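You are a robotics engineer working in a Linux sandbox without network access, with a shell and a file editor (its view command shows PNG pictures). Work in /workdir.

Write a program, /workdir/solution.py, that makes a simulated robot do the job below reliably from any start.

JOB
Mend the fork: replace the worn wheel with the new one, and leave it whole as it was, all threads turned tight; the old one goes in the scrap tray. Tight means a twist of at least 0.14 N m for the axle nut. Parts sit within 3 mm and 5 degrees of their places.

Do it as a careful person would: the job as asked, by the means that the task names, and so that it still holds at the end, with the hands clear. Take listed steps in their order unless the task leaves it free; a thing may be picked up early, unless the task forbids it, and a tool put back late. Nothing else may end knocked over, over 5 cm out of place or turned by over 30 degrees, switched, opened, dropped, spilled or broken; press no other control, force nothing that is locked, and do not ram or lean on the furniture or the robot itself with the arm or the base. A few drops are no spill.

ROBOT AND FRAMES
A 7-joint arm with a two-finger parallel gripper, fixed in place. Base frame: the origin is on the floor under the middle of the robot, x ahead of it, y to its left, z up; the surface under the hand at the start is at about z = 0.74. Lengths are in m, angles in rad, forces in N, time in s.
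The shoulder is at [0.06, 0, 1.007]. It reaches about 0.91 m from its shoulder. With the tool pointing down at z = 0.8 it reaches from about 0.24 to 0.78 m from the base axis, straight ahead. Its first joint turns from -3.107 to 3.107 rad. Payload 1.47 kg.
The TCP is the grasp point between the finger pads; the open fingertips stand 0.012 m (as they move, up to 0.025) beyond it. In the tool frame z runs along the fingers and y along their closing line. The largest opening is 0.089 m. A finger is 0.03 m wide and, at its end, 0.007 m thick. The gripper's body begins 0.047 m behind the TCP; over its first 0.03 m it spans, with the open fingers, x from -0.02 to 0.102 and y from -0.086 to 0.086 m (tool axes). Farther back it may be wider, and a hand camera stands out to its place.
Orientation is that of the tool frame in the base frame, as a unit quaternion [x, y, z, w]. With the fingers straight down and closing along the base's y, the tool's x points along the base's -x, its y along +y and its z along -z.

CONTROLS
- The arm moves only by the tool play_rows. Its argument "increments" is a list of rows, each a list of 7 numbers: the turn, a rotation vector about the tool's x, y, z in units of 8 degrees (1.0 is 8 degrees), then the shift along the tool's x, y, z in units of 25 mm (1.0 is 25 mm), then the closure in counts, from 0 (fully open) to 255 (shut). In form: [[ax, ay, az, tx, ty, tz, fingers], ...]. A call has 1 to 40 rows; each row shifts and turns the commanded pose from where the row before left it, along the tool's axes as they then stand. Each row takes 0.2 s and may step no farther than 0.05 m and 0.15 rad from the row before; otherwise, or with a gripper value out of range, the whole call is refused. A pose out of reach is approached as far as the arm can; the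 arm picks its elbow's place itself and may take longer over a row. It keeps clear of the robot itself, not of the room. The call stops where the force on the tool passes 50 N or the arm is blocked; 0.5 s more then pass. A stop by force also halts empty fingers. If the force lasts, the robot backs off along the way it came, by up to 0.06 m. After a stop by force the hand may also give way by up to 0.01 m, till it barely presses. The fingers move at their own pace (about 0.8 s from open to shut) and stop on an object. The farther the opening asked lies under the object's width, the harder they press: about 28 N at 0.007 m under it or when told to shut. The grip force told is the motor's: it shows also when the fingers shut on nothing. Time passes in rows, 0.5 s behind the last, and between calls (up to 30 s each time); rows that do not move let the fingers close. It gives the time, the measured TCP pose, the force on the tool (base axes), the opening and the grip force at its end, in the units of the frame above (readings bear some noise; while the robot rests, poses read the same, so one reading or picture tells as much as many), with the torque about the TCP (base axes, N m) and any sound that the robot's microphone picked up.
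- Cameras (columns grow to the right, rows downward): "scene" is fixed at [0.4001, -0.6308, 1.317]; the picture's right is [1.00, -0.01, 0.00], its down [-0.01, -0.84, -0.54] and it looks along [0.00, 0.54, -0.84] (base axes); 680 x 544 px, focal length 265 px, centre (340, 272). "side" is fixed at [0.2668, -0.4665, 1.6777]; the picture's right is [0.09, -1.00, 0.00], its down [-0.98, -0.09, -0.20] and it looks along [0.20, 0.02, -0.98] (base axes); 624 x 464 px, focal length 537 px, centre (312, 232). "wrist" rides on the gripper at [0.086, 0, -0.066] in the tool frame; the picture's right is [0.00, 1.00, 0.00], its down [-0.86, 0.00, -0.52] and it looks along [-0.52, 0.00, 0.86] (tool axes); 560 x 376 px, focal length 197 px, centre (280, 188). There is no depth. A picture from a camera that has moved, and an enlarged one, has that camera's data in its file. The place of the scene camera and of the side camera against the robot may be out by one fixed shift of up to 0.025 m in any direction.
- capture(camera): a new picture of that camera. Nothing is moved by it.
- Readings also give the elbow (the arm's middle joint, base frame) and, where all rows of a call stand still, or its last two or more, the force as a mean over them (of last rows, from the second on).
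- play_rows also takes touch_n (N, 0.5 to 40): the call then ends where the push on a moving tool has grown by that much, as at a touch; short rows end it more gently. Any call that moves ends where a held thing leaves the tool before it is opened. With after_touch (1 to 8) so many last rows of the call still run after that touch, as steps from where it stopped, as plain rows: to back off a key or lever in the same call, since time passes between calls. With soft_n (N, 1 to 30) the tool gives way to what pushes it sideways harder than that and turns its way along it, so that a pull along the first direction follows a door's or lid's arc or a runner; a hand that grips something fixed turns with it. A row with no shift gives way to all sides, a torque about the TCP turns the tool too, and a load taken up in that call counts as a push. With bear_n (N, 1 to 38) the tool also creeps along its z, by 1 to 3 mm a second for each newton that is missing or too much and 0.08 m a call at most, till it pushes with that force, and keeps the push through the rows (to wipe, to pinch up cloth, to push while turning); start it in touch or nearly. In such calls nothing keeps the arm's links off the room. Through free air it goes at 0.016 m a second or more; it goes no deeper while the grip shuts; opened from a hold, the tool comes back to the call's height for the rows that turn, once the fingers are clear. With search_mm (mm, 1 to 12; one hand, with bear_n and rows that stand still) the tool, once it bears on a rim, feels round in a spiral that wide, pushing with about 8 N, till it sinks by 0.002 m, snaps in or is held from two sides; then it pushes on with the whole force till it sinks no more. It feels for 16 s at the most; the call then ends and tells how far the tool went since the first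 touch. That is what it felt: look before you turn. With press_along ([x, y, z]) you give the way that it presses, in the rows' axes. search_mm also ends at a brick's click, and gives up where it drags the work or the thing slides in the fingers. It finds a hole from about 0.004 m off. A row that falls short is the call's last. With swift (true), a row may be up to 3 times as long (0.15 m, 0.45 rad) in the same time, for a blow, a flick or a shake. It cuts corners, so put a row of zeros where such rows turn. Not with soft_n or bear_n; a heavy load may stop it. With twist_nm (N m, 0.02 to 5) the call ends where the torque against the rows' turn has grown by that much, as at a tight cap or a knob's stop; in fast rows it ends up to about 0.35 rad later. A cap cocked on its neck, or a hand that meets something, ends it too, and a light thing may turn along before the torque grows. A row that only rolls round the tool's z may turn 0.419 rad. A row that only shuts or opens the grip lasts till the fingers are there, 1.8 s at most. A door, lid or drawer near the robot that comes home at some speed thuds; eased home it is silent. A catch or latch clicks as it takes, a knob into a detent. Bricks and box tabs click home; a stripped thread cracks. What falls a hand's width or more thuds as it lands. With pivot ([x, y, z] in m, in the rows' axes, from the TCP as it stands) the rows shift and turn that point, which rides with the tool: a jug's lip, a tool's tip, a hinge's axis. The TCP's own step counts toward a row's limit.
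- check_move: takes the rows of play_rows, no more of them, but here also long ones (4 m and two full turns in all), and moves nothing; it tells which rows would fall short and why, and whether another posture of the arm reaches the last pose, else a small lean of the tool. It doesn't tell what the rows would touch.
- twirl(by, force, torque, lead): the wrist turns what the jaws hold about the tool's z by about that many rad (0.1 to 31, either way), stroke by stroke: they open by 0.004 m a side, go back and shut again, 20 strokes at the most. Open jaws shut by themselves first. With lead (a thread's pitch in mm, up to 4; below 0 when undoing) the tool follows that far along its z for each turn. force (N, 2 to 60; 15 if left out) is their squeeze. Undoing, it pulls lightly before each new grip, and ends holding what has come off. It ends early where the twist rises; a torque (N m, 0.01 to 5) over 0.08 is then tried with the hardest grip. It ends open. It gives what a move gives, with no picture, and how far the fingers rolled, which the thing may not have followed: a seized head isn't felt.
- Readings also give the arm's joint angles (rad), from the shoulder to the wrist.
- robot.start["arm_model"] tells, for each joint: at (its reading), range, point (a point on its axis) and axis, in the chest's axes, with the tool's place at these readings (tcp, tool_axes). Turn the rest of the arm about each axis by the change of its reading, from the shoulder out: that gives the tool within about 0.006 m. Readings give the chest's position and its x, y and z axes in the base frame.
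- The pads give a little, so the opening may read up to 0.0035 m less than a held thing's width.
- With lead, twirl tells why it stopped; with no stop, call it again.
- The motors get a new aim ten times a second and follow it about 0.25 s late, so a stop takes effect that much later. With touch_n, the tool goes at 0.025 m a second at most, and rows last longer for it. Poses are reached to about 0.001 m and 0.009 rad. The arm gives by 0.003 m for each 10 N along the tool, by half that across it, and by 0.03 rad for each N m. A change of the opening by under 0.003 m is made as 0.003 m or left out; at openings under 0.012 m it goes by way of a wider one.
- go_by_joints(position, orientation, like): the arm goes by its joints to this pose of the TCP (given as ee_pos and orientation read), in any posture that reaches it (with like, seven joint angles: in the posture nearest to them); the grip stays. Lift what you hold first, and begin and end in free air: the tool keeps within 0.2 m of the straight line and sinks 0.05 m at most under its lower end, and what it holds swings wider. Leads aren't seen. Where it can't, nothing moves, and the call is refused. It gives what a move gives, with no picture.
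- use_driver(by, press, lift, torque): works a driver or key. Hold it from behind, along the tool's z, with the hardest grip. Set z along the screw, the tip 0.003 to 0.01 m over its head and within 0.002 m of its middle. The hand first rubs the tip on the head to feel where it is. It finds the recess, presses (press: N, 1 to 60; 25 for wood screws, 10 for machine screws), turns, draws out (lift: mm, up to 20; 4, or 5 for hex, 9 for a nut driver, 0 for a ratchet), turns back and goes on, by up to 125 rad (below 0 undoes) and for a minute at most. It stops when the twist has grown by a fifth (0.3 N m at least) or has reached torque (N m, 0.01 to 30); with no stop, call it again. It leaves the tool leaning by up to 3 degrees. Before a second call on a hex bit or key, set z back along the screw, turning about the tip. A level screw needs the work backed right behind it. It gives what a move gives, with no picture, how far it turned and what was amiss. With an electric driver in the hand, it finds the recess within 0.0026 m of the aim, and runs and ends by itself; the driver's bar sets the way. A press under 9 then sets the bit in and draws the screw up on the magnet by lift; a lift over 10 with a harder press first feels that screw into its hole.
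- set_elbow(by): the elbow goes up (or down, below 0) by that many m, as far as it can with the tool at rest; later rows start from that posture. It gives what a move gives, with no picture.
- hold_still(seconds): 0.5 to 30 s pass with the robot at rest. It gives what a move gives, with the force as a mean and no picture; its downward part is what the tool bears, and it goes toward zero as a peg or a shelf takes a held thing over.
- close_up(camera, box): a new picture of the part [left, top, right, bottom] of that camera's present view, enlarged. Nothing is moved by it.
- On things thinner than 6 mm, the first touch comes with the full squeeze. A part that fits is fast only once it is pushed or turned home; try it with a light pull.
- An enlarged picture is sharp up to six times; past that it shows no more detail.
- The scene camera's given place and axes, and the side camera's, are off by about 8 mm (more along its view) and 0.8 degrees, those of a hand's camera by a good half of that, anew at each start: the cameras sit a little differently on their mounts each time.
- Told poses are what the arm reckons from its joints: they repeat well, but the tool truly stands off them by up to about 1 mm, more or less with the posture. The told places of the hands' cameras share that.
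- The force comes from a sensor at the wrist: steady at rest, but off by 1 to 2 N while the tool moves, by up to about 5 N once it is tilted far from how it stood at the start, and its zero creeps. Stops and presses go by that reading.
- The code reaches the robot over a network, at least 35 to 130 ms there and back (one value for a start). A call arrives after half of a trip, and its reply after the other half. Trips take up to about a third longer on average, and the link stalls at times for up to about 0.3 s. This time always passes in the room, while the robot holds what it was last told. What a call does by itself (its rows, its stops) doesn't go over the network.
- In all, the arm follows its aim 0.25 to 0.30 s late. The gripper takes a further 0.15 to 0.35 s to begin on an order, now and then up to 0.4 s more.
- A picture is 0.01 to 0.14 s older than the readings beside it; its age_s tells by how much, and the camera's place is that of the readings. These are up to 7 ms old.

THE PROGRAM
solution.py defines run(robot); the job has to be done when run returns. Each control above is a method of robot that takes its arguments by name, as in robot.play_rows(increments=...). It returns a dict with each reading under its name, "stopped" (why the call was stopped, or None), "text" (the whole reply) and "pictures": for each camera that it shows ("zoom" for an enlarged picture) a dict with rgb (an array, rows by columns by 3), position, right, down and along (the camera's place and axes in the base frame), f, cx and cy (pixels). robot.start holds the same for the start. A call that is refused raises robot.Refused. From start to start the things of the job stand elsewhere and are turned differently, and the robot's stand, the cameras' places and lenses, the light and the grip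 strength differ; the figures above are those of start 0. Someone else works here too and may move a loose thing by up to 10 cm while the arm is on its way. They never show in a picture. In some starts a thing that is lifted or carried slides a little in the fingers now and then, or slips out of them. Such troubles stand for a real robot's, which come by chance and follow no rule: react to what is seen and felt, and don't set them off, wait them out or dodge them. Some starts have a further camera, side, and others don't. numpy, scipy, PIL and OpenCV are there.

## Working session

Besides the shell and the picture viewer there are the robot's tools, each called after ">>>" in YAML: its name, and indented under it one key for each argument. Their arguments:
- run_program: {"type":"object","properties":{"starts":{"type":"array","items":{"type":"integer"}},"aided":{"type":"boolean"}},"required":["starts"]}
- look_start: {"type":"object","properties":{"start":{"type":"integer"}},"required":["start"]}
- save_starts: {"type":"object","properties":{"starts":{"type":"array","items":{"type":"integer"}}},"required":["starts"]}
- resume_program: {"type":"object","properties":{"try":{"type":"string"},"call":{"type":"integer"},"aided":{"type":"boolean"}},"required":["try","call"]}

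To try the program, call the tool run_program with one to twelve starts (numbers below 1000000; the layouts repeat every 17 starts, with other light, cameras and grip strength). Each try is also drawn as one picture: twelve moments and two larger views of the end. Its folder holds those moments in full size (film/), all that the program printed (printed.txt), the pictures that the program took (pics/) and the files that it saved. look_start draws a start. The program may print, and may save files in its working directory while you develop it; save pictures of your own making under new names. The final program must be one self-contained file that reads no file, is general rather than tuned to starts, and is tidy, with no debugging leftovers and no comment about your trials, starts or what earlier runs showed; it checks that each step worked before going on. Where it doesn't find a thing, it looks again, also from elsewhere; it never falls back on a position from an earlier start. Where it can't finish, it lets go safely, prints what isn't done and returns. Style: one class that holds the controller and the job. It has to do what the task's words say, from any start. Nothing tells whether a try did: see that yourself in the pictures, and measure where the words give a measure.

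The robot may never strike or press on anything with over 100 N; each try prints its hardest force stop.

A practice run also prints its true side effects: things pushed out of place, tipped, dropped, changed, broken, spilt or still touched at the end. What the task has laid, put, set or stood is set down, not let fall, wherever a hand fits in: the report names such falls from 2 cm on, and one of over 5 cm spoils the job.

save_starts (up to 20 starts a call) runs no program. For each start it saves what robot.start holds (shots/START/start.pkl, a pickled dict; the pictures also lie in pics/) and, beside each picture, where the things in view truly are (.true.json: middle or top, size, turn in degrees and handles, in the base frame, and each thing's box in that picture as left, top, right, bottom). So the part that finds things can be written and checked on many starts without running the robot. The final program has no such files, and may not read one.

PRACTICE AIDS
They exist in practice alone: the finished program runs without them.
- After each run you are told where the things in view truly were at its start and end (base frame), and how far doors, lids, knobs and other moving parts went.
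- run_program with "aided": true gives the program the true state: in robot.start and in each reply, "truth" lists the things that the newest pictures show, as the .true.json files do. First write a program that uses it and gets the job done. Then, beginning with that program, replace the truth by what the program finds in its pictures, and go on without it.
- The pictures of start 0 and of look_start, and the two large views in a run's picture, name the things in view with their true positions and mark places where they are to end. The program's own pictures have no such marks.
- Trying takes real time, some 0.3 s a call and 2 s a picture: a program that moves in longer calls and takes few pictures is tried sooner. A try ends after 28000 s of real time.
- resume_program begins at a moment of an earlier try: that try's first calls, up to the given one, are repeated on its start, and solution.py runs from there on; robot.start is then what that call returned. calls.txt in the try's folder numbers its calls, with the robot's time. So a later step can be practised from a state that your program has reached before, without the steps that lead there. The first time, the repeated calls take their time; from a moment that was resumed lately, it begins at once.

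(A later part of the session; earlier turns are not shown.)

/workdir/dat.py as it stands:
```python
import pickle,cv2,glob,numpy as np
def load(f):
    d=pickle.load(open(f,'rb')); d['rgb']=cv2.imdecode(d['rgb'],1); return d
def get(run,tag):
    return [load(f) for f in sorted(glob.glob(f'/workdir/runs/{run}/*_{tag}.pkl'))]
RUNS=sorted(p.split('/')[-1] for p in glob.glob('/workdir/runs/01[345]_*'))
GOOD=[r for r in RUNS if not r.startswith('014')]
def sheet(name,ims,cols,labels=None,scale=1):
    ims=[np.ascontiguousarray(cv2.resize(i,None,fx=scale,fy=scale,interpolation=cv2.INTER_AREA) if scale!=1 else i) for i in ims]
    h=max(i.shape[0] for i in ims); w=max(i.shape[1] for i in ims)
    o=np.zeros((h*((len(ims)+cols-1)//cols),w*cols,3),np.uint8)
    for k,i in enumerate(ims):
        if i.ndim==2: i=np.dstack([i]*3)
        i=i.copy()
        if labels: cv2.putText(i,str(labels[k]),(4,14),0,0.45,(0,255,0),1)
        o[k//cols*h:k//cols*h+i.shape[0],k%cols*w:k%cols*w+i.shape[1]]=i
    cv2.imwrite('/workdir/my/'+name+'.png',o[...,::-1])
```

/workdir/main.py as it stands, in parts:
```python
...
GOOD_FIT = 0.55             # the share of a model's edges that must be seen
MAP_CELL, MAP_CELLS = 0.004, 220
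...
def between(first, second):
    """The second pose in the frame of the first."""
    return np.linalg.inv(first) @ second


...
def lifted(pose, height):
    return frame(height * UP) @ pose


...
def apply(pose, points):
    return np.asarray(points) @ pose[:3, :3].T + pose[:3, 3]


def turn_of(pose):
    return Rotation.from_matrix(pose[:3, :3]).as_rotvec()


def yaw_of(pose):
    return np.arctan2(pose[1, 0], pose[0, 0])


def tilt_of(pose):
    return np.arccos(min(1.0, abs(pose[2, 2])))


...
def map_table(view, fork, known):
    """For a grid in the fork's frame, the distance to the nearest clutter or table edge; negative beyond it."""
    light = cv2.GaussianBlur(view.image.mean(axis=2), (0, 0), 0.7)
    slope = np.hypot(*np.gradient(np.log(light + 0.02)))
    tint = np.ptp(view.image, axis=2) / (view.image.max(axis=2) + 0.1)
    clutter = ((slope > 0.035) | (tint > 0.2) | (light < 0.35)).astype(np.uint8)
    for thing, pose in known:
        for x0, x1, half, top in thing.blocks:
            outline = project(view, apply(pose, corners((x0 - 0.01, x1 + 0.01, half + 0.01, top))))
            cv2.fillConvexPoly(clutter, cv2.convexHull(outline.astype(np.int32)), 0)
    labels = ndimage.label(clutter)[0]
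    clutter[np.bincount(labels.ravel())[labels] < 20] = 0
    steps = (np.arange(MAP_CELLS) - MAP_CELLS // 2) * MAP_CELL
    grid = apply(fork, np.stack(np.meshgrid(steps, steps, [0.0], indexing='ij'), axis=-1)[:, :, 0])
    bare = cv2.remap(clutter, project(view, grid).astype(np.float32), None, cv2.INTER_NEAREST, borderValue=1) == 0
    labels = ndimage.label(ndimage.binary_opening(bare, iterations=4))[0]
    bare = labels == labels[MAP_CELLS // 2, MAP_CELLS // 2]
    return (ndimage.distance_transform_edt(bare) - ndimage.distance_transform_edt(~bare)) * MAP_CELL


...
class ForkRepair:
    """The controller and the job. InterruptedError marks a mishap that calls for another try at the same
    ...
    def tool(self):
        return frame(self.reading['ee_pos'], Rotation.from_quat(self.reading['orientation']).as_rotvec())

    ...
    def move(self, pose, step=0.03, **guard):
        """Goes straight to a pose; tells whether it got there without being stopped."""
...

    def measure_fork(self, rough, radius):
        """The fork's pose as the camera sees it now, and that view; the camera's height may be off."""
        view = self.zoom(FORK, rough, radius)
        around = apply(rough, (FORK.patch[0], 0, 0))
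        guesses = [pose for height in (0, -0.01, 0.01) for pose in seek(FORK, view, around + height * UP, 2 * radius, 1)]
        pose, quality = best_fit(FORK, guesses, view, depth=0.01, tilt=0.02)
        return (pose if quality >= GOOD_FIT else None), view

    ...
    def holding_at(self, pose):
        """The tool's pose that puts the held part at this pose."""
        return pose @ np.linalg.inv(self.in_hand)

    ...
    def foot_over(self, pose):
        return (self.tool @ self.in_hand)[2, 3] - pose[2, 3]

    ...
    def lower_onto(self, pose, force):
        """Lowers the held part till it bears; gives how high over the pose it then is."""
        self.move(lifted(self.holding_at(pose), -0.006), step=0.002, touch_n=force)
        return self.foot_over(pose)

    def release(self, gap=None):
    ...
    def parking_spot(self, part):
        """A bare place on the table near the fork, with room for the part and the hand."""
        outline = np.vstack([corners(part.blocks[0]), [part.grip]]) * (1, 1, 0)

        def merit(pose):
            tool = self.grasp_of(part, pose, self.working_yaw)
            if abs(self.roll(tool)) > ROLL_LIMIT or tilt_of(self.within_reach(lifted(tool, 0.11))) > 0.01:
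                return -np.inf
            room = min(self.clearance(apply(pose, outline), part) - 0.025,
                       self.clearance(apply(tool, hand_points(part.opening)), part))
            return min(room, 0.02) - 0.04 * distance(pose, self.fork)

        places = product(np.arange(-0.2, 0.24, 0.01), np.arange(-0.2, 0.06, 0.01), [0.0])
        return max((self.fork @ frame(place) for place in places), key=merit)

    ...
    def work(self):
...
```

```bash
        for rough in self.fork_candidates():
            self.fork = rough
            self.travel(next(self.lookouts(FORK)))
            picture = self.robot.capture(camera='wrist')['pictures']['wrist']
            self.white = white_of(picture)
            pose, _ = self.measure_fork(rough, 0.035)
            if pose is not None:
                self.fork = frame(pose[:3, 3], yaw_of(pose) * UP)
                return picture
        raise RuntimeError('the fork was not found')

    def calibrate_camera(self):
        """Sees the fork from all round, which fixes the camera's place on the hand and the fork's on the table."""
        first = self.roll(pointing_down(self.fork[:3, 3], self.working_yaw))
        for height, shift in ((0.16, 0.0), (0.175, 0.4), (0.15, -0.4)):
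            place = np.append(apply(self.fork, (0.02, 0, 0))[:2], TABLE + height)
            views, poses = [], []
            for roll in (*(np.sign(first) * np.array([2.1, 0.0, -2.1]) + shift), first):
                self.travel(pointing_down(place, self.bearing(frame(place)) + roll))
                pose, view = self.measure_fork(self.fork, 0.012)
                if pose is not None:
                    views.append(view)
                    poses.append(pose)
            if len(views) == 4:
                correction, fork, agreement = calibrate(views, poses)
                if agreement > 0.8:
                    self.correction, self.fork = correction, fork
                    return
        raise RuntimeError('the fork could not be measured')

    def feel_nut(self, margin):
        """How far the nut's top lies over where it is thought to be when it is home."""
        top = pointing_down(apply(self.seat(NUT), (0, 0, NUT.blocks[0][3] + TIPS)), self.working_yaw)
        self.move(lifted(top, margin))
        self.set_fingers(0)
        if self.move(lifted(top, -margin), step=0.002, touch_n=3):
            raise RuntimeError('the nut was not felt on the axle')
        height = self.tool[2, 3] - top[2, 3]
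        self.move(lifted(self.aim, 0.02), step=0.01)
        return height

    def survey(self):
        picture = self.find_fork()
        self.calibrate_camera()
        height = self.feel_nut(0.025)
        self.correction[:3, 3] += height * UP @ (self.tool @ self.camera_on_tool)[:3, :3]
        self.fork = lifted(self.fork, height)
        self.table = self.fork[2, 3]
        view = make_view(picture, self.white, self.correction)
        known = [(FORK, self.fork)]
        for thing in (NEW, TRAY):
            pose, quality = best_fit(thing, seek(thing, view, self.fork[:3, 3], 0.4, 2), view, depth=0.001, tilt=0.005)
            if quality > 0.4:
                self.where[thing.name] = pose
                known.append((thing, pose))
        self.room = map_table(view, self.fork, known)
        for thing in (NEW, TRAY):
            if thing.name not in self.where:
                self.locate(thing)
        self.where.update({part.name: self.seat(part) for part in (OLD, LEG, NUT)})

    def twirl(self, foot, **arguments):
        """Turns the nut, whose foot is at this height over its seat; gives its new height and why it stopped."""
        self.move(self.grasp_of(NUT, lifted(self.seat(NUT), foot), yaw_of(self.aim)), step=0.003, touch_n=10)
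        stopped = self.command('twirl', **arguments) or ''
        self.aim = self.tool
        self.closure = round(255 * (1 - self.reading['finger_gap'] / OPEN))
        foot -= self.reading['fingers rolled'] * PITCH / (2 * np.pi)
        return float(np.clip(foot, 0, AXLE_TOP - NUT.seat)), stopped

    def unscrew(self, foot=0.0):
        """Turns the nut off its thread; it ends in the fingers or loose on the axle's tip."""
        self.set_fingers(NUT.opening)
        self.travel(at_height(self.grasp_of(NUT, self.seat(NUT), self.working_yaw), self.table + CARRY_HEIGHT))
        for _ in range(8):
            foot, stopped = self.twirl(foot, by=-31, force=40, lead=-1000 * PITCH)
            if 'come off' in stopped:
                self.where[NUT.name] = lifted(self.seat(NUT), foot)
                if self.grips(NUT):
                    self.closure = round(255 * (1 - (NUT.width - 0.008) / OPEN))
                    self.held, self.in_hand = NUT, np.linalg.inv(pointing_down(NUT.grip, 0.0))
                return
        raise RuntimeError('the nut did not come off its thread')

    def remove_nut(self):
        self.unscrew()
        self.transfer(NUT, self.park)

    def scrap(self, wheel):
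        """Sets the held wheel down in the tray, with the fingers toward the tray's far ends."""
        for _ in range(4):
            tray = self.locate(TRAY)
            floor = lifted(frame(tray[:2, 3].tolist() + [self.table]), TRAY_FLOOR)
            turns = [half + turn for half in (0, np.pi) for turn in (0, -0.3, 0.3, -0.6, 0.6)]
            tools = [self.grasp_of(wheel, floor, yaw_of(tray) + turn) for turn in turns]
            pose = self.turned_for(floor, yaw_of(self.roomiest(tools, wheel.opening, wheel, TRAY)[0]))
            self.bring_over(pose, TRAY.blocks[0][3] + 0.014)
            now = self.measure(TRAY, tray, least=0.35)
            if now is not None and distance(now, tray) < 0.008 and self.lower_onto(pose, 4) < 0.014:
                self.release(wheel.width + 0.008)
                if not self.is_scrapped():
                    raise InterruptedError('the worn wheel is not in the tray')
                return
        raise RuntimeError('the worn wheel could not be set down in the tray')

    def is_scrapped(self):
        offset = between(self.locate(TRAY), self.locate(OLD))[:3, 3]
        return bool(np.all(np.abs(offset) < (0.025, 0.035, 0.012)))

    def thread_on(self, part, rest):
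        """Lowers the held part over the axle till its foot is at most this far over its seat."""
        for _ in range(3):
            yaw = self.working_yaw
            pose = self.seat(part) if part is LEG else self.turned_for(self.seat(part), yaw)
            hover = AXLE_TOP - part.seat + 0.006
            seen = self.bring_over(pose, hover)
            slid = np.linalg.norm(np.linalg.inv(self.in_hand)[:3, 3] - part.grip)
            if not seen or tilt_of(self.in_hand) > 0.1 or slid > 0.008:
                break
            self.move(lifted(self.holding_at(pose), hover), step=0.002)
            if self.lower_onto(lifted(pose, rest - 0.002), 6) <= 0.002:
                return
            self.command('play_rows', increments=[[0, 0, 0, 0, 0, 0, self.closure]] * 15, bear_n=10, search_mm=4)
            self.aim = self.tool
            self.measure_in_hand()
            if self.foot_over(pose) <= rest:
                return
        self.park(part)
        raise InterruptedError(f'the {part.name} did not go onto the axle')

    def mount(self, part):
        self.thread_on(part, 0.002)
        self.release()
        pose = self.measure(part, self.seat(part))
        if pose is None or distance(pose, self.seat(part)) > 0.003 or np.linalg.norm(turn_of(between(pose, self.seat(part)))) > 0.06:
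            raise InterruptedError(f'the {part.name} does not sit in its place')

    def twist_of_nut(self):
        """Twists the nut on with the hardest grip; gives the twist that it held against."""
        self.set_fingers(0)
        twist, zero = 0.0, self.reading['torque'][2]
        for _ in range(4):
            self.command('play_rows', increments=[[0, 0, 0.5, 0, 0, 0, 255]])
            twist = max(twist, self.reading['torque'][2] - zero)
        self.set_fingers(NUT.opening)
        self.aim = self.tool
        return twist

    def screw_on(self, nut):
        self.thread_on(nut, AXLE_TOP - nut.seat)
        foot, self.held = self.foot_over(self.seat(nut)), None
        self.where[nut.name] = self.seat(nut)
        for _ in range(7):
            foot, stopped = self.twirl(foot, by=31, force=20, torque=TIGHT + 0.01, lead=1000 * PITCH)
            if stopped and self.twist_of_nut() >= TIGHT:
                break
        else:
            raise RuntimeError('the nut did not come tight')
        self.rise()
        foot = self.feel_nut(0.015)
        if foot > 0.002:
            self.unscrew(foot)
            raise InterruptedError('the nut came tight before it was home')

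    def finish(self):
        self.set_fingers(OPEN)
        if not self.is_scrapped():
            self.transfer(OLD, self.scrap)
        self.rise(0.24)

    def let_go(self):
        """Sets down what is held, if it can, and takes the hand clear."""
        try:
            if self.held:
                self.park(self.held)
        except (RuntimeError, InterruptedError, self.robot.Refused):
            if self.held:
                self.move(at_height(self.aim, self.table + self.held.grip[2] - 0.005), step=0.003, touch_n=3)
        self.held = None
        self.set_fingers(min(OPEN, self.reading['finger_gap'] + 0.012))
        self.rise(0.24)

    def work(self):
        steps = [('find the fork and its parts', self.survey),
                 ('take the axle nut off', self.remove_nut),
                 ('take the fork leg off', lambda: self.transfer(LEG, self.park)),
                 ('put the worn wheel in the scrap tray', lambda: self.transfer(OLD, self.scrap)),
                 ('fit the new wheel', lambda: self.transfer(NEW, self.mount)),
                 ('put the fork leg back', lambda: self.transfer(LEG, self.mount)),
                 ('screw the axle nut tight', lambda: self.transfer(NUT, self.screw_on)),
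                 ('check the tray and clear the hand', self.finish)]
        for number, (_, step) in enumerate(steps):
            try:
                step()
            except (RuntimeError, InterruptedError, self.robot.Refused) as trouble:
                print(f'Stopped: {trouble}. Not done: {"; ".join(name for name, _ in steps[number:])}.')
                return self.let_go()
        print('Done: the new wheel is fitted, the nut is home and tight, and the worn wheel lies in the tray.')


def run(robot):
    ForkRepair(robot).work()
E
cat > t4.py <<'E'
from dat import *
from main import *
CAL=pickle.load(open('my/cal.pkl','rb'))
np.set_printoptions(precision=2,suppress=True,linewidth=200)
ims=[]
for r in RUNS:
    o=get(r,'over')[0]; W=white_of(o); T=o['truth']; J0=frame([*T['axle nut']['centre'][:2],.74],np.radians(T['red fork leg']['yaw'])*UP)
    vs=[];ps=[];qs=[]
    for d in get(r,'cal'):
        v=make_view(d,W); around=apply(J0,(0.038,0,0))
        P,q=best_fit(FORK,[p for h in(0,-.01,.01) for p in seek(FORK,v,around+h*UP,0.024,1)],v,depth=.01,tilt=.02); vs.append(v); ps.append(P); qs.append(q)
    C,J,ag=calibrate(vs,ps)
    h=.74-J[2,3]; C[:3,3]+=h*UP@vs[0].told[:3,:3]; J=lifted(J,h)
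    C0,J1=CAL[r]
    print(r,W,np.array(qs),round(ag,2),'h',round(h*1000,1),'dJ',between(J0,J)[:2,3]*1000,'dC',between(C0,C)[:3,3]*1000,np.degrees(turn_of(C)))
    v=make_view(o,W,C); known=[(FORK,J)]
    for t in(NEW,TRAY):
        P,q=best_fit(t,seek(t,v,J[:3,3],.4,2),v,depth=.001,tilt=.005)
        e=np.linalg.norm(P[:2,3]-T[t.name]['centre'][:2])
        if e>.006 or q<.5: print('    ',t.name,round(q,2),round(e,3))
        if q>.4: known.append((t,P))
    m=map_table(v,J,known)
    steps=(np.arange(MAP_CELLS)-MAP_CELLS//2)*MAP_CELL
    g=apply(J,np.stack(np.meshgrid(steps,steps,[0.],indexing='ij'),-1)[:,:,0]); im=np.nan_to_num(colours(v,project(v,g)))*170
    im[m<0]=im[m<0]*.6+[90,0,60]; ims.append(np.clip(im,0,255).astype(np.uint8))
sheet('t',ims,7,RUNS)
E
python3 t4.py
```

```text
013_start0 [158. 153. 138.] [0.79 0.64 0.74 0.79] 0.94 h -3.8 dJ [ 0.22 -0.01] dC [ 0.01 -0.19  0.97] [-0.44  0.27  0.16]
013_start5 [178. 161. 142.] [0.78 0.72 0.74 0.77] 0.98 h -12.8 dJ [-0.62 -0.76] dC [-0.03 -0.16  1.14] [-0.39  0.14  0.04]
014_start10 [193. 196. 191.] [0.82 0.81 0.72 0.79] 0.97 h -0.1 dJ [-0.05  0.01] dC [ 0.02 -0.18 -0.21] [-0.58 -0.03  0.02]
     scrap tray 0.96 0.006
014_start11 [181. 171. 151.] [0.81 0.8  0.72 0.8 ] 0.96 h -5.5 dJ [0.75 0.62] dC [ 0.16 -0.09  0.41] [-0.3  -0.08 -0.09]
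     scrap tray 0.8 0.007
014_start12 [180. 170. 148.] [0.8  0.63 0.76 0.79] 0.95 h 8.0 dJ [-0.79 -0.45] dC [-0.26 -0.04 -0.67] [-0.43  0.08  0.08]
014_start13 [167. 154. 130.] [0.79 0.49 0.73 0.79] 0.96 h -1.1 dJ [0.96 0.07] dC [0.01 0.32 0.59] [-0.06  0.03 -0.  ]
014_start14 [238. 215. 183.] [0.82 0.81 0.73 0.8 ] 0.98 h -0.8 dJ [-0.01  0.43] dC [ 0.3  -0.67 -0.64] [-0.94 -0.38 -0.26]
014_start2 [192. 186. 164.] [0.82 0.78 0.76 0.81] 0.95 h -3.6 dJ [0.23 0.32] dC [0.01 0.16 0.44] [ 0.06 -0.14 -0.04]
     scrap tray 1.0 0.009
014_start3 [176. 161. 137.] [0.77 0.73 0.67 0.78] 0.93 h -7.8 dJ [-1.37  0.02] dC [-4.05  0.61  3.39] [-0.1  -0.17  0.04]
     scrap tray 0.79 0.006
014_start4 [188. 170. 145.] [0.8  0.54 0.68 0.79] 0.93 h -10.2 dJ [0.85 0.14] dC [-0.    0.11  0.54] [-0.1  -0.19 -0.11]
014_start6 [171. 167. 153.] [0.76 0.75 0.73 0.79] 0.95 h 7.8 dJ [ 0.36 -0.87] dC [-0.14 -0.1  -1.06] [-0.54  0.28  0.17]
     scrap tray 0.39 0.016
014_start7 [199. 193. 171.] [0.8  0.8  0.74 0.81] 0.97 h -2.7 dJ [ 0.57 -0.63] dC [0.06 0.31 0.59] [0.17 0.17 0.06]
014_start8 [160.  147.5 125. ] [0.8  0.75 0.72 0.8 ] 0.95 h -2.9 dJ [-0.07 -0.87] dC [-0.09 -0.04  0.16] [-0.36  0.31  0.23]
014_start9 [194. 184. 162.] [0.81 0.67 0.76 0.8 ] 0.97 h 8.3 dJ [-0.55  0.5 ] dC [ 0.19 -0.26 -1.24] [-0.48 -0.2  -0.13]
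015_start19 [195. 179. 153.] [0.82 0.74 0.64 0.8 ] 0.94 h -6.9 dJ [-0.27 -0.39] dC [-0.18 -0.04  0.12] [-0.29 -0.59 -0.38]
     scrap tray 0.98 0.007
015_start20 [151. 141. 120.] [0.81 0.73 0.69 0.8 ] 0.96 h 1.1 dJ [-0.8  -0.22] dC [ 0.07 -0.08 -0.2 ] [-0.32  0.04  0.01]
015_start21 [172. 166. 148.] [0.82 0.64 0.71 0.81] 0.94 h -7.7 dJ [-0.06 -0.13] dC [-0.05  0.08  0.45] [ 0.06  0.05 -0.09]
015_start23 [212. 192. 165.] [0.78 0.71 0.74 0.78] 0.96 h -5.8 dJ [ 0.88 -0.2 ] dC [-0.1  -0.11 -0.07] [-0.69 -0.5  -0.09]
015_start24 [161. 160. 151.] [0.83 0.81 0.74 0.8 ] 0.97 h -1.5 dJ [ 0.08 -1.  ] dC [-0.   -0.19 -0.22] [-0.19  0.52  0.35]
015_start25 [180. 178. 159.] [0.75 0.68 0.72 0.79] 0.95 h 4.7 dJ [ 0.5  -1.13] dC [ 0.04  0.2  -0.29] [-0.23  0.   -0.06]
     scrap tray 0.72 0.008
015_start26 [208. 198. 170.] [0.8  0.72 0.74 0.8 ] 0.97 h 2.0 dJ [0.24 0.65] dC [ 0.17 -0.21 -0.79] [-0.66  0.04 -0.03]
015_start27 [191. 181. 154.] [0.84 0.83 0.73 0.8 ] 0.96 h 5.2 dJ [ 0.05 -0.13] dC [ 0.14 -0.31 -1.24] [-0.69 -0.01  0.01]
     scrap tray 0.97 0.006
015_start29 [187. 161. 130.] [0.81 0.73 0.78 0.79] 0.97 h 0.5 dJ [-1.14 -0.44] dC [-0.   -0.23 -0.75] [-0.46  0.26  0.1 ]
015_start30 [156. 148. 128.] [0.8  0.56 0.73 0.81] 0.96 h -3.1 dJ [ 0.56 -0.54] dC [-0.14 -0.14  0.6 ] [-0.34 -0.2  -0.16]
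015_start32 [202. 194. 177.] [0.84 0.82 0.73 0.79] 0.94 h 4.4 dJ [-0.13  0.35] dC [-0.29  0.22 -0.11] [0.06 0.27 0.21]
     scrap tray 0.67 0.007
015_start33 [125. 122. 109.] [0.81 0.71 0.76 0.81] 0.95 h -7.0 dJ [0.27 0.37] dC [0.11 0.13 0.58] [-0.26 -0.53 -0.36]
```

View /workdir/my/t.png

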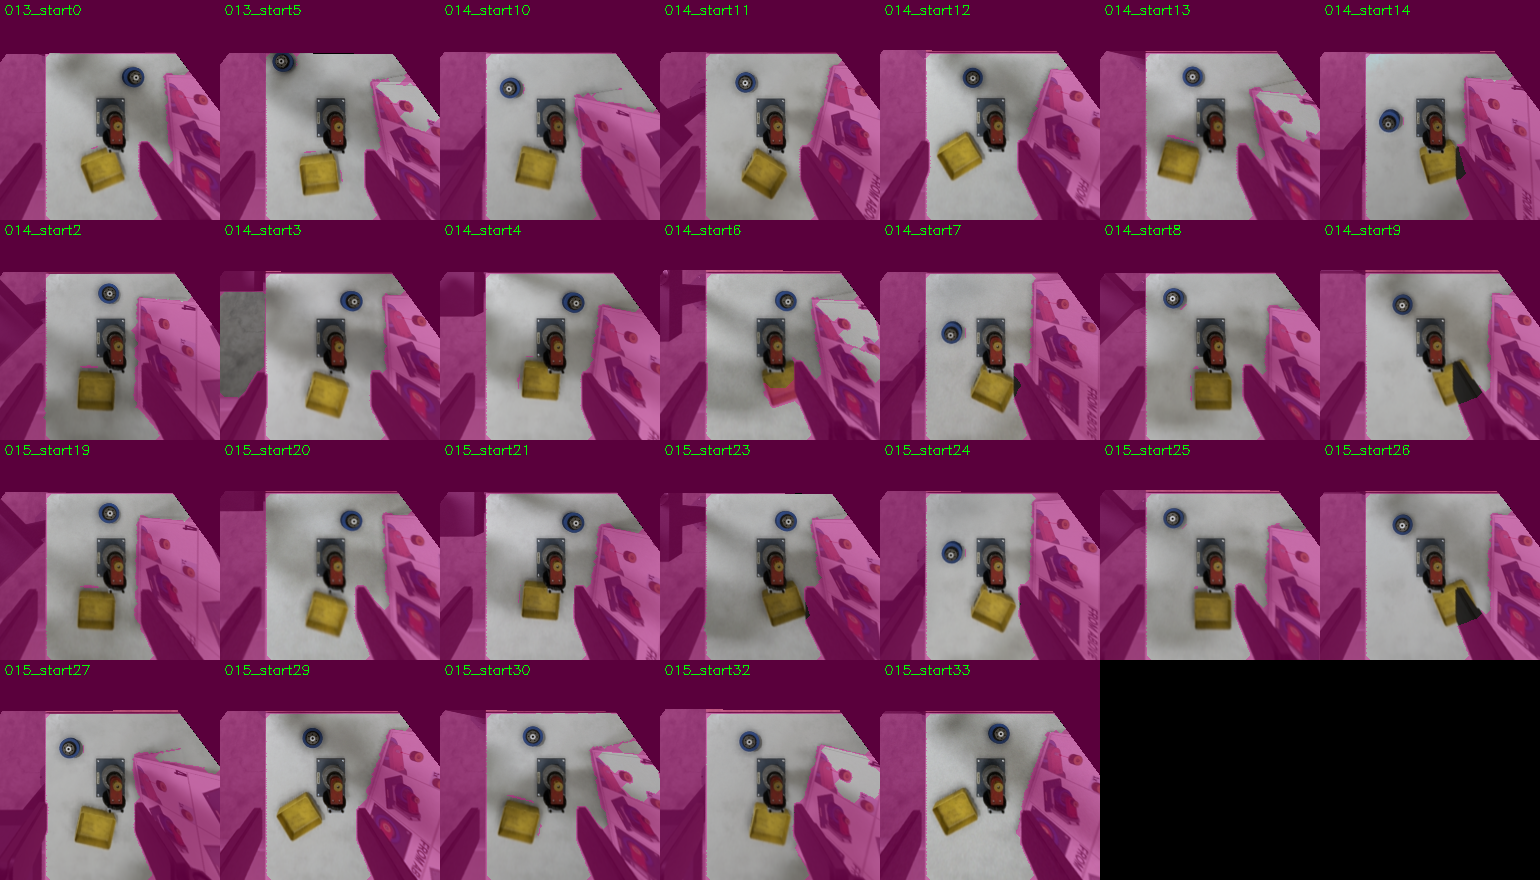

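```bash
cd /workdir && python3 - <<'E'
s=open('main.py').read()
s=s.replace("""    labels = ndimage.label(ndimage.binary_opening(bare, iterations=4))[0]
    bare = labels == labels[MAP_CELLS // 2, MAP_CELLS // 2]
""","""    labels = ndimage.label(ndimage.distance_transform_edt(bare) > 6)[0]       # no leaking through narrow gaps
    bare &= ndimage.distance_transform_edt(labels != labels[MAP_CELLS // 2, MAP_CELLS // 2]) <= 9
""")
s=s.replace("clutter = ((slope > 0.035)","clutter = ((slope > 0.028)")
s=s.replace("return (pose if quality >= GOOD_FIT else None), view","return (pose if quality >= least else None), view").replace("def measure_fork(self, rough, radius):","def measure_fork(self, rough, radius, least):")
s=s.replace("self.measure_fork(rough, 0.035)","self.measure_fork(rough, 0.035, 0.6)").replace("self.measure_fork(self.fork, 0.012)","self.measure_fork(self.fork, 0.012, 0.45)")
s=s.replace("""        \"\"\"Lowers the held part till it bears; gives how high over the pose it then is.\"\"\"
        self.move(lifted(self.holding_at(pose), -0.006), step=0.002, touch_n=force)
        return self.foot_over(pose)
""","""        \"\"\"Lowers the held part till it bears; gives how high over the pose it then is (endless if it met nothing).\"\"\"
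        if self.move(lifted(self.holding_at(pose), -0.008), step=0.002, touch_n=force):
            return np.inf
        return self.foot_over(pose)
""")
s=s.replace("np.arange(-0.2, 0.06, 0.01)","np.arange(-0.15, 0.06, 0.01)")
open('main.py','w').write(s)
E
cat > devtail.py <<'E'


# ---- development logging
import builtins, time, traceback
def log(*a):
    with open('log.txt','a') as f: builtins.print(*a,file=f)
def print(*a):
    log('PRINT',*a); builtins.print(*a)
np.set_printoptions(precision=1,suppress=True,linewidth=200)
NAMES={'fork leg':'red fork leg'}
class Spy:
    def __init__(s,r): s.r=r; s.T={}; s.Refused=r.Refused; s.start=r.start; s.n=0; s.t=0; s.note(r.start)
    def note(s,o):
        for t in o.get('truth') or []:
            if 'centre' in t: s.T[t['name']]=t
    def __getattr__(s,name):
        def f(**k):
            o=getattr(s.r,name)(**k); s.n+=1; s.note(o); s.t=o.get('time_s',s.t)
            if o['stopped'] and ('as much as was asked' not in o['stopped'] or k.get('touch_n',0)>=5): log('    stop',s.n,name,k.get('touch_n'),o['stopped'][:110],o.get('ee_pos'),o.get('force'))
            if name=='twirl': log('    twirl',s.n,o['fingers rolled'],o['ee_pos'],o['finger_gap'],o['force'],s.T.get('axle nut',{}).get('centre'))
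            if 'search_mm' in k: log('    search',s.n,o.get('the tool went since the first touch'),o['ee_pos'],o['force'])
            if 'microphone' in o['text'] or 'sound' in o['text'].lower(): log('    sound',s.n,[l for l in o['text'].split('\n') if 'sound' in l.lower() or 'microphone' in l])
            return o
        return f
def traced(cls):
    def desc(self,x):
        if isinstance(x,np.ndarray) and x.shape==(4,4):
            if self.fork is None: return str(x[:3,3]*1000)
            d=between(self.fork,x); return f'{d[:3,3]*1000} y{np.degrees(yaw_of(d)):.1f} t{np.degrees(tilt_of(x)):.1f}'
        if isinstance(x,SimpleNamespace): return getattr(x,'name','view')
        if isinstance(x,tuple): return ' '.join(desc(self,y) for y in x)
        if isinstance(x,float): return f'{x:.4f}'
        if callable(x): return x.__name__
        return str(x)[:60] if not isinstance(x,dict) else 'pic'
    def err(self,thing,pose):
        t=self.robot.T.get(NAMES.get(thing.name,thing.name))
        if t is None or pose is None: return ''
        b=thing.blocks[0]; c=apply(pose,[(b[0]+b[1])/2,0,b[3]/2]); return f'err {(c-t["centre"])@self.fork[:3,:3]*1000} true tilt {t["tilt"]}'
    def wrapit(name):
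        f=getattr(cls,name)
        def g(self,*a,**k):
            if name in('transfer','unscrew','finish','survey'): log(f'== {self.robot.n} {self.robot.t:.0f}s',name,desc(self,a))
            Q.clear(); r=f(self,*a,**k); q=' '.join(f'q{x:.2f}' for x in Q[-1:])
            if name=='measure': log('  measure',self.robot.n,a[0].name,q,desc(self,r),err(self,a[0],r))
            elif name=='measure_in_hand': log('  inhand',self.robot.n,q,(np.linalg.inv(self.in_hand)[:3,3]-self.held.grip)*1000,f't{np.degrees(tilt_of(self.in_hand)):.1f}',self.reading['finger_gap'],'F',self.reading['force'],err(self,self.held,self.tool@self.in_hand))
            elif name=='measure_fork': log('  fork',self.robot.n,q,desc(self,r[0]))
            elif name=='survey': log('  corr',self.correction[:3,3]*1000,np.degrees(turn_of(self.correction))*100,'fork',self.fork[:3,3]*1000,np.degrees(yaw_of(self.fork)),{k:desc(self,v) for k,v in self.where.items() if k in('new wheel','scrap tray')}); cv2.imwrite('room.png',np.clip(128+self.room*2000,0,255).astype(np.uint8))
            elif name=='lower_onto': log('  lower',self.robot.n,f'{r*1000:.1f}','off',between(a[0],self.tool@self.in_hand)[:2,3]*1000,self.reading['force'])
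            elif name not in('transfer','unscrew','finish'): log(' ',name,self.robot.n,desc(self,r))
            return r
        setattr(cls,name,g)
    for n in('transfer','unscrew','finish','survey','measure','measure_in_hand','measure_fork','lower_onto','parking_spot','feel_nut','twist_of_nut','spot','is_scrapped'): wrapit(n)
Q=[]
_best=best_fit
def best_fit(*a,**k):
    r=_best(*a,**k); Q.append(r[1]); return r
traced(ForkRepair)
def run(robot):
    s=Spy(robot)
    try: ForkRepair(s).work()
    except Exception: log(traceback.format_exc()); raise
    log('END',s.n,s.t,time.process_time())
E
cat main.py devtail.py > solution.py && python3 t4.py | tail -1; python3 -c "import solution"
```

```text
015_start33 [125. 122. 109.] [0.81 0.71 0.76 0.81] 0.95 h -7.0 dJ [0.27 0.37] dC [0.11 0.13 0.58] [-0.26 -0.53 -0.36]
```

>>> run_program:
  starts: [34,39,41,45]
  aided: true

```text
start 34: the program ran to its end; ended at 573 s after 269 calls; force stops 0; side effects: none; picture: runs/016_start34/film.png
truly, at the start (base frame, m): new wheel middle [0.554, -0.235, 0.757], turned -13.0 degrees; red fork leg middle [0.47, -0.392, 0.812], turned -90.0 degrees; axle nut middle [0.47, -0.37, 0.824], turned -90.0 degrees; worn wheel middle [0.47, -0.37, 0.789], turned -90.0 degrees; scrap tray top [0.435, -0.581, 0.744], turned -68.0 degrees; roller bearing middle [0.445, -0.02, 0.744], turned 71.0 degrees; shaft nut middle [0.36, -0.015, 0.747], turned -90.0 degrees; orange star wheel middle [0.495, 0.055, 0.747], turned 2.0 degrees; belt pulley middle [0.375, 0.065, 0.748], turned -90.0 degrees; roller shaft middle [0.46, 0.18, 0.83], turned -90.0 degrees
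truly, at the end (base frame, m): new wheel middle [0.47, -0.37, 0.789], turned -15.0 degrees; red fork leg middle [0.47, -0.392, 0.812], turned -90.0 degrees; axle nut middle [0.458, -0.262, 0.753], turned 82.0 degrees; worn wheel middle [0.436, -0.581, 0.761], turned 150.0 degrees; scrap tray top [0.435, -0.581, 0.744], turned -68.0 degrees; scrap tray middle [0.435, -0.581, 0.754], turned -68.0 degrees
Trying again: the axle nut slipped out of the fingers.
Trying again: the fork leg slipped out of the fingers.
Trying again: the new wheel slipped out of the fingers.
Trying again: the axle nut slipped out of the fingers.
Stopped: the axle nut was not found. Not done: screw the axle nut tight; check the tray and clear the hand.

start 39: the program ran to its end; ended at 606 s after 178 calls; force stops 0; side effects: none; picture: runs/016_start39/film.png
truly, at the start (base frame, m): new wheel middle [0.226, 0.336, 0.757], turned -55.0 degrees; red fork leg middle [0.442, 0.52, 0.812], turned 0.0 degrees; axle nut middle [0.42, 0.52, 0.824], turned 0.0 degrees; worn wheel middle [0.42, 0.52, 0.789], turned 0.0 degrees; scrap tray top [0.648, 0.471, 0.744], turned 8.0 degrees; shaft nut middle [0.065, 0.41, 0.747], turned 0.0 degrees; roller bearing middle [0.07, 0.495, 0.744], turned 161.0 degrees; belt pulley middle [-0.015, 0.425, 0.748], turned 0.0 degrees; roller shaft middle [-0.13, 0.51, 0.83], turned 0.0 degrees; orange star wheel middle [-0.005, 0.545, 0.747], turned 92.0 degrees; green intake wheel middle [-0.26, 0.56, 0.75], turned 46.0 degrees; roller leaflet middle [-0.13, 0.799, 0.873], turned 0.0 degrees
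truly, at the end (base frame, m): new wheel middle [0.42, 0.52, 0.789], turned 80.0 degrees; red fork leg middle [0.443, 0.52, 0.812], turned 0.0 degrees; axle nut middle [0.42, 0.52, 0.824], turned -9.0 degrees; worn wheel middle [0.646, 0.47, 0.761], turned -125.0 degrees; scrap tray top [0.648, 0.471, 0.744], turned 8.0 degrees; scrap tray middle [0.648, 0.471, 0.754], turned 8.0 degrees; fork leaflet middle [0.491, 0.814, 0.873], turned 11.0 degrees
Done: the new wheel is fitted, the nut is home and tight, and the worn wheel lies in the tray.

start 41: the program ran to its end; ended at 709 s after 174 calls; force stops 0; side effects: none; picture: runs/016_start41/film.png
truly, at the start (base frame, m): new wheel middle [0.37, 0.482, 0.757], turned -19.0 degrees; red fork leg middle [0.52, 0.458, 0.812], turned -90.0 degrees; axle nut middle [0.52, 0.48, 0.824], turned -90.0 degrees; worn wheel middle [0.52, 0.48, 0.789], turned -90.0 degrees; scrap tray top [0.524, 0.275, 0.744], turned -116.0 degrees
truly, at the end (base frame, m): new wheel middle [0.52, 0.48, 0.789], turned -78.0 degrees; red fork leg middle [0.52, 0.458, 0.812], turned -90.0 degrees; axle nut middle [0.52, 0.48, 0.824], turned 49.0 degrees; worn wheel middle [0.525, 0.274, 0.761], turned 63.0 degrees; scrap tray top [0.524, 0.275, 0.744], turned -116.0 degrees; scrap tray middle [0.524, 0.275, 0.754], turned -116.0 degrees; fork leaflet middle [0.783, 0.464, 0.873], turned -91.0 degrees
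Done: the new wheel is fitted, the nut is home and tight, and the worn wheel lies in the tray.

start 45: the program ran to its end; ended at 541 s after 232 calls; force stops 0; side effects: none; picture: runs/016_start45/film.png
truly, at the start (base frame, m): new wheel middle [0.159, 0.579, 0.757], turned -13.0 degrees; red fork leg middle [0.327, 0.55, 0.812], turned -45.0 degrees; axle nut middle [0.311, 0.566, 0.824], turned -45.0 degrees; worn wheel middle [0.311, 0.566, 0.789], turned -45.0 degrees; scrap tray top [0.449, 0.386, 0.744], turned -77.0 degrees; shaft nut middle [-0.018, 0.739, 0.747], turned -45.0 degrees
truly, at the end (base frame, m): new wheel middle [0.311, 0.565, 0.789], turned -15.0 degrees; red fork leg middle [0.28, 0.494, 0.758], turned -31.0 degrees; axle nut middle [0.255, 0.665, 0.747], turned -126.0 degrees; worn wheel middle [0.45, 0.386, 0.761], turned 86.0 degrees; scrap tray top [0.449, 0.386, 0.744], turned -77.0 degrees; scrap tray middle [0.449, 0.386, 0.754], turned -77.0 degrees
Trying again: the fork leg slipped out of the fingers.
Stopped: the fork leg was not found. Not done: put the fork leg back; screw the axle nut tight; check the tray and clear the hand.
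```

```bash
cd /workdir && cut -c1-190 runs/016_start34/log.txt | awk '!/None $/' | head -150
```

```text
== 0 0s survey 
  fork 4 q0.90 [ 2.5 15.5 -1.2] y0.3 t0.6
  fork 7 q0.89 [ 0.2  1.9 -0.3] y-0.1 t0.4
  fork 9 q0.68 [ 0.5  2.2 -0.2] y-0.0 t0.2
  fork 11 q0.78 [ 1.7  1.4 -0.4] y-0.2 t0.4
  fork 13 q0.89 [ 0.1  1.3 -0.1] y-0.3 t0.4
  feel_nut 17 -0.0001
  corr [-0.4  0.2 -0.7] [-21.5  17.4   9. ] fork [ 470.1 -369.5  739.8] -90.13296076107177 {'new wheel': '[-134.4   82.8   -0.2] y90.1 t0.0', 'scrap tray': '[216.2 -34.1  -0.1] y-159.0 t0.0'
== 17 42s unscrew 
    twirl 21 -12.933 [0.4699, -0.3694, 0.846] 0.0388 [0.2, 0.0, -0.3] [0.47, -0.37, 0.826]
    twirl 23 -12.741 [0.4705, -0.3703, 0.8494] 0.0388 [0.2, -0.2, 0.0] [0.47, -0.37, 0.829]
    twirl 25 -12.566 [0.4702, -0.3699, 0.8526] 0.0388 [0.2, -0.2, -0.1] [0.47, -0.37, 0.831]
    stop 27 twirl None it has come off its thread and is still held [0.4703, -0.3695, 0.8578] [0.0, 0.3, -0.6]
    twirl 27 -4.608 [0.4703, -0.3695, 0.8578] 0.026 [0.0, 0.3, -0.6] [0.47, -0.37, 0.836]
== 27 298s transfer axle nut park
  parking_spot 27 [-110.  -30.   -0.] y0.0 t0.0
    stop 29 play_rows None stopped in row 13: the held thing left the tool; the commanded pose is now the measured one [0.4465, -0.2824, 0.8755] [0.2, 0.2, -0.3]
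PRINT Trying again: the axle nut slipped out of the fingers.
  measure 34 axle nut q0.91 [-74.4 -18.8  -1. ] y90.1 t0.3 err [ 0.1  0.5 -1.7] true tilt 0
  spot 34 [-74.4 -18.8  -1. ] y90.1 t0.3
  measure 39 axle nut q0.92 [-74.8 -18.8  -0.6] y90.1 t0.2 err [-0.4  0.4 -1.3] true tilt 0
  measure 41 axle nut q0.91 [-74.9 -18.7  -0.3] y90.1 t0.2 err [-0.4  0.5 -1. ] true tilt 0
  inhand 43 q0.87 [-0.1  0.2  0.8] t0.5 0.026 F [0.2, 0.3, 0.0] err [-0.3  0.4 -1.2] true tilt 1
  parking_spot 44 [-110.  -30.   -0.] y0.0 t0.0
  inhand 46 q0.87 [-0.3  0.3  1.3] t0.7 0.026 F [0.1, 0.0, -0.6] err [ 0.5 -0.  -0.9] true tilt 0
  inhand 48 q0.91 [-0.2  0.9  1.7] t0.8 0.026 F [0.1, 0.2, -0.2] err [ 0.3  0.  -1.1] true tilt 1
  lower 49 -1.4 off [-0.2 -0. ] [-0.2, 0.5, 0.4]
== 51 333s transfer fork leg park
  measure 54 fork leg q0.84 [ 0.1  0.1 67.1] y0.0 t0.1 err [-0.4  0.1 -0.1] true tilt 1
  measure 59 fork leg q0.85 [-0.3 -0.1 66.8] y0.1 t0.2 err [-0.8 -0.1 -0.4] true tilt 1
  measure 61 fork leg q0.86 [-0.1  0.2 66.5] y0.0 t0.5 err [-0.6  0.2 -0.5] true tilt 1
  inhand 63 q0.85 [-0.1  0.4  0.4] t0.7 0.036 F [0.2, -0.2, -0.3] err [-0.6  0.2 -0.8] true tilt 1
    stop 64 play_rows 15 stopped in row 9: the held thing left the tool; the commanded pose is now the measured one [0.4704, -0.393, 0.8747] [0.5, 0.3, -0.1]
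PRINT Trying again: the fork leg slipped out of the fingers.
  measure 75 fork leg q0.65 [ 4.5  0.2 61.5] y0.6 t0.6 err [ 3.9  0.5 -5.5] true tilt 1
  spot 75 [ 4.5  0.2 61.5] y0.6 t0.6
  measure 80 fork leg q0.78 [ 0.8 -0.5 66.5] y0.6 t0.4 err [ 0.3 -0.3 -0.8] true tilt 1
  measure 83 fork leg q0.69 [ 3.2  0.1 62.5] y0.6 t0.8 err [ 2.6  0.4 -4.4] true tilt 1
  measure 88 fork leg q0.82 [-0.2 -0.3 66.7] y0.6 t0.4 err [-0.7 -0.  -0.4] true tilt 1
  measure 91 fork leg q0.78 [ 1.6 -0.2 64.1] y0.5 t1.1 err [ 1.   0.  -2.7] true tilt 1
  measure 96 fork leg q0.85 [-0.  -0.6 66.3] y0.6 t0.5 err [-0.6 -0.3 -0.7] true tilt 1
  measure 98 fork leg q0.86 [ 0.  -0.5 66.3] y0.6 t0.8 err [-0.5 -0.2 -0.6] true tilt 1
  inhand 100 q0.84 [ 0.5 -0.1  0.2] t0.5 0.036 F [0.3, 0.3, 0.3] err [-0.9 -0.4 -0.7] true tilt 1
  parking_spot 101 [   0. -150.    0.] y0.0 t0.0
  inhand 103 q0.95 [0.3 0.4 0.8] t0.4 0.036 F [0.0, 0.0, -0.9] err [-0.3  0.4 -0.9] true tilt 0
  inhand 105 q0.96 [ 0.5 -0.   0.4] t0.5 0.036 F [0.3, 0.0, -0.7] err [-0.  -0.4 -0.8] true tilt 0
  lower 106 -0.4 off [-0.5  0.1] [0.2, -0.3, 0.3]
== 108 385s transfer worn wheel scrap
  measure 111 worn wheel q0.77 [ 0.3 -0.4 30.8] y0.0 t0.3 err [-0.3 -0.3 -0.9] true tilt 0
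  measure 116 worn wheel q0.77 [-0.  -0.2 31.4] y0.0 t0.4 err [-0.7 -0.1 -0.3] true tilt 0
  measure 118 worn wheel q0.69 [-0.5 -0.1 31.1] y0.0 t0.2 err [-1.  -0.1 -0.6] true tilt 0
  inhand 120 q0.69 [0.7 0.2 0.3] t0.3 0.0756 F [0.4, -0.1, 0.1] err [-1.1 -0.1 -0.5] true tilt 0
  measure 124 scrap tray q0.70 [211.  -34.4   0. ] y-157.8 t0.5 err [-0.6  0.1 -0.2] true tilt 0
  inhand 127 q0.77 [-0.5  0.1  2. ] t0.2 0.0756 F [0.3, 0.0, -2.0] err [-0.   0.1 -0.9] true tilt 0
  inhand 129 q0.78 [-0.4  0.   2.1] t0.3 0.0756 F [0.2, 0.0, -1.5] err [ 0.1 -0.  -0.5] true tilt 0
  measure 130 scrap tray q0.57 [211.4 -34.    0.2] y-157.6 t0.7 err [-0.1  0.4  0. ] true tilt 0
  lower 131 -0.2 off [-0.8  0.3] [0.4, -0.3, 0.2]
  measure 136 scrap tray q0.98 [211.1 -34.    0.2] y-157.6 t0.7 err [-0.5  0.4  0. ] true tilt 0
  measure 138 worn wheel q0.98 [211.9 -33.7   3.8] y-123.1 t0.4 err [ 0.2 -0.1  0.1] true tilt 0
  is_scrapped 138 True
== 138 429s transfer new wheel mount
  measure 140 new wheel q0.98 [-135.6   83.5   -0.8] y90.1 t0.1 err [-0.9 -0.1 -0.5] true tilt 0
  measure 145 new wheel q0.91 [-135.5   83.2   -0.1] y90.1 t0.3 err [-0.8 -0.4  0.2] true tilt 0
  measure 147 new wheel q0.81 [-135.6   83.2    0.1] y90.1 t0.2 err [-0.9 -0.4  0.4] true tilt 0
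  inhand 149 q0.80 [-0.1 -0.5  0.9] t0.5 0.0756 F [-0.4, 0.3, 0.0] err [-1.  -0.5 -1. ] true tilt 0
    stop 150 play_rows 15 stopped in row 14: the held thing left the tool; the commanded pose is now the measured one [0.5538, -0.2341, 0.829] [-0.1, 0.1, -0.2]
PRINT Trying again: the new wheel slipped out of the fingers.
  measure 153 new wheel q0.98 [-135.2   90.4   -0.9] y90.1 t0.2 err [ 0.4 -0.1 -0.6] true tilt 0
  measure 158 new wheel q0.91 [-135.5   90.3   -0.1] y90.1 t0.3 err [ 0.1 -0.3  0.2] true tilt 0
  measure 160 new wheel q0.81 [-136.    90.4   -0. ] y90.1 t0.2 err [-0.3 -0.2  0.3] true tilt 0
  inhand 162 q0.81 [ 0.3 -0.9  0.9] t0.3 0.0756 F [0.2, 0.0, -0.1] err [-1.2 -0.  -0.7] true tilt 0
  inhand 165 q0.80 [-0.1 -0.8  0.8] t0.4 0.0756 F [0.1, -0.1, -1.7] err [-0.   0.1 -0.5] true tilt 0
  inhand 167 q0.80 [ 0.3 -1.   0.7] t0.4 0.0756 F [0.2, -0.1, -1.9] err [-0.9 -0.4  0.1] true tilt 0
    stop 169 play_rows 6 stopped in row 33: the force on the tool changed by as much as was asked; the commanded pose now lies on the r [0.4703, -0.3701, 0.793] [-0.2, 0.4, 0.2]
  lower 169 0.5 off [-0.1  0.3] [-0.2, 0.4, 0.2]
  measure 172 new wheel q0.85 [ 0.3  0.1 31.2] y0.0 t0.2 err [-0.3  0.2 -0.5] true tilt 0
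== 172 479s transfer fork leg mount
  measure 175 fork leg q0.96 [   0.2 -150.2   -1.2] y-0.4 t0.2 err [ 0.3 -0.4 -1.4] true tilt 0
  measure 180 fork leg q0.98 [  -0.2 -149.9   -0.8] y-0.4 t0.0 err [-0. -0. -1.] true tilt 0
  measure 182 fork leg q0.96 [  -0.2 -149.8   -0.8] y-0.4 t0.1 err [-0.   0.1 -1. ] true tilt 0
  inhand 184 q0.97 [0.5 0.1 0.2] t0.4 0.036 F [0.3, 0.2, -0.5] err [-0.5 -0.4 -1. ] true tilt 0
  inhand 187 q0.97 [0.9 0.1 0.2] t0.4 0.036 F [0.4, -0.3, -0.8] err [-0.7  0.4 -1.1] true tilt 0
  inhand 189 q0.98 [ 1.  -0.  -0.1] t0.6 0.036 F [0.2, 0.1, -1.0] err [-0.8 -0.3 -0.8] true tilt 0
    stop 191 play_rows 6 stopped in row 17: the force on the tool changed by as much as was asked; the commanded pose now lies on the r [0.4704, -0.3947, 0.833] [0.1, 0.2, 0.0]
  lower 191 -0.3 off [0.3 0.5] [0.1, 0.2, 0.0]
  measure 194 fork leg q0.85 [ 0.3  0.5 67.5] y-0.1 t0.3 err [-0.2  0.5  0.3] true tilt 1
== 194 509s transfer axle nut screw_on
  measure 197 axle nut q0.91 [-110.3  -29.8   -1.3] y90.1 t0.6 err [ 0.1  0.6 -2. ] true tilt 0
  measure 202 axle nut q0.92 [-110.3  -30.3   -0.9] y90.1 t0.3 err [ 0.2 -0.  -1.6] true tilt 0
  measure 204 axle nut q0.92 [-110.3  -30.2   -0.5] y90.1 t0.1 err [ 0.1  0.1 -1.2] true tilt 0
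  inhand 206 q0.91 [0.3 0.6 0.9] t0.3 0.026 F [0.4, -0.1, -0.2] err [ 0.6  0.4 -1.3] true tilt 1
    stop 207 play_rows 15 stopped in row 9: the held thing left the tool; the commanded pose is now the measured one [0.4408, -0.2594, 0.8099] [0.2, 0.0, -0.6]
PRINT Trying again: the axle nut slipped out of the fingers.
  spot 217 None
  measure 222 axle nut q0.98 [-358.2 -112.5   -0.9] y90.1 t0.1 err [-250.8 -100.2   -7.6] true tilt 90
  spot 223 None
  spot 231 None
  measure 236 axle nut q0.98 [-358.2 -112.6   -1. ] y90.1 t0.1 err [-250.7 -100.3   -7.7] true tilt 90
  spot 237 None
  spot 245 None
  measure 250 axle nut q0.98 [-357.7 -112.3   -1.2] y90.1 t0.3 err [-250.2 -100.    -7.9] true tilt 90
  spot 251 None
  spot 254 None
  spot 260 None
  spot 264 None
  spot 268 None
PRINT Stopped: the axle nut was not found. Not done: screw the axle nut tight; check the tray and clear the hand.
END 269 573.0 16.925532158
```

```bash
cd /workdir && cut -c1-190 runs/016_start45/log.txt | grep -n "" | sed -n '/transfer fork leg mount/,$p' | head -24; tail -1 runs/016_start*/log.txt
```

```text
55:== 111 465s transfer fork leg mount
56:  measure 114 fork leg q0.95 [  -0.5 -150.    -1.4] y0.1 t0.1 err [-0.3  0.  -1. ] true tilt 0
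57:  measure 119 fork leg q0.98 [  -0.8 -149.6   -0.6] y0.0 t0.3 err [-0.6  0.3 -0.2] true tilt 0
58:  measure 121 fork leg q0.98 [  -1.2 -149.9   -0.6] y0.1 t0.3 err [-1.1  0.1 -0.3] true tilt 0
59:  inhand 123 q0.98 [-0.4  0.1  0.6] t0.6 0.0358 F [0.1, -0.3, 0.5] err [-0.5  0.8 -0.4] true tilt 0
60:    stop 125 play_rows None stopped in row 5: the held thing left the tool; the commanded pose is now the measured one [0.3089, 0.5314, 0.874] [0.0, 0.0, 0.3]
61:PRINT Trying again: the fork leg slipped out of the fingers.
62:  measure 128 fork leg q0.07 None 
63:  measure 130 fork leg q0.32 None 
64:  measure 131 fork leg q0.28 None 
65:  measure 132 fork leg q0.34 None 
66:  measure 133 fork leg q0.28 None 
67:  measure 134 fork leg q0.30 None 
68:  measure 135 fork leg q0.14 None 
69:  measure 136 fork leg q0.29 None 
70:  measure 137 fork leg q0.19 None 
71:  spot 137 None
72:  measure 139 fork leg q0.16 None 
73:  measure 141 fork leg q0.27 None 
74:  measure 142 fork leg q0.17 None 
75:  measure 143 fork leg q0.27 None 
76:  measure 144 fork leg q0.18 None 
77:  measure 145 fork leg q0.29 None 
78:  measure 146 fork leg q0.16 None tail: option used in invalid context -- 1
```

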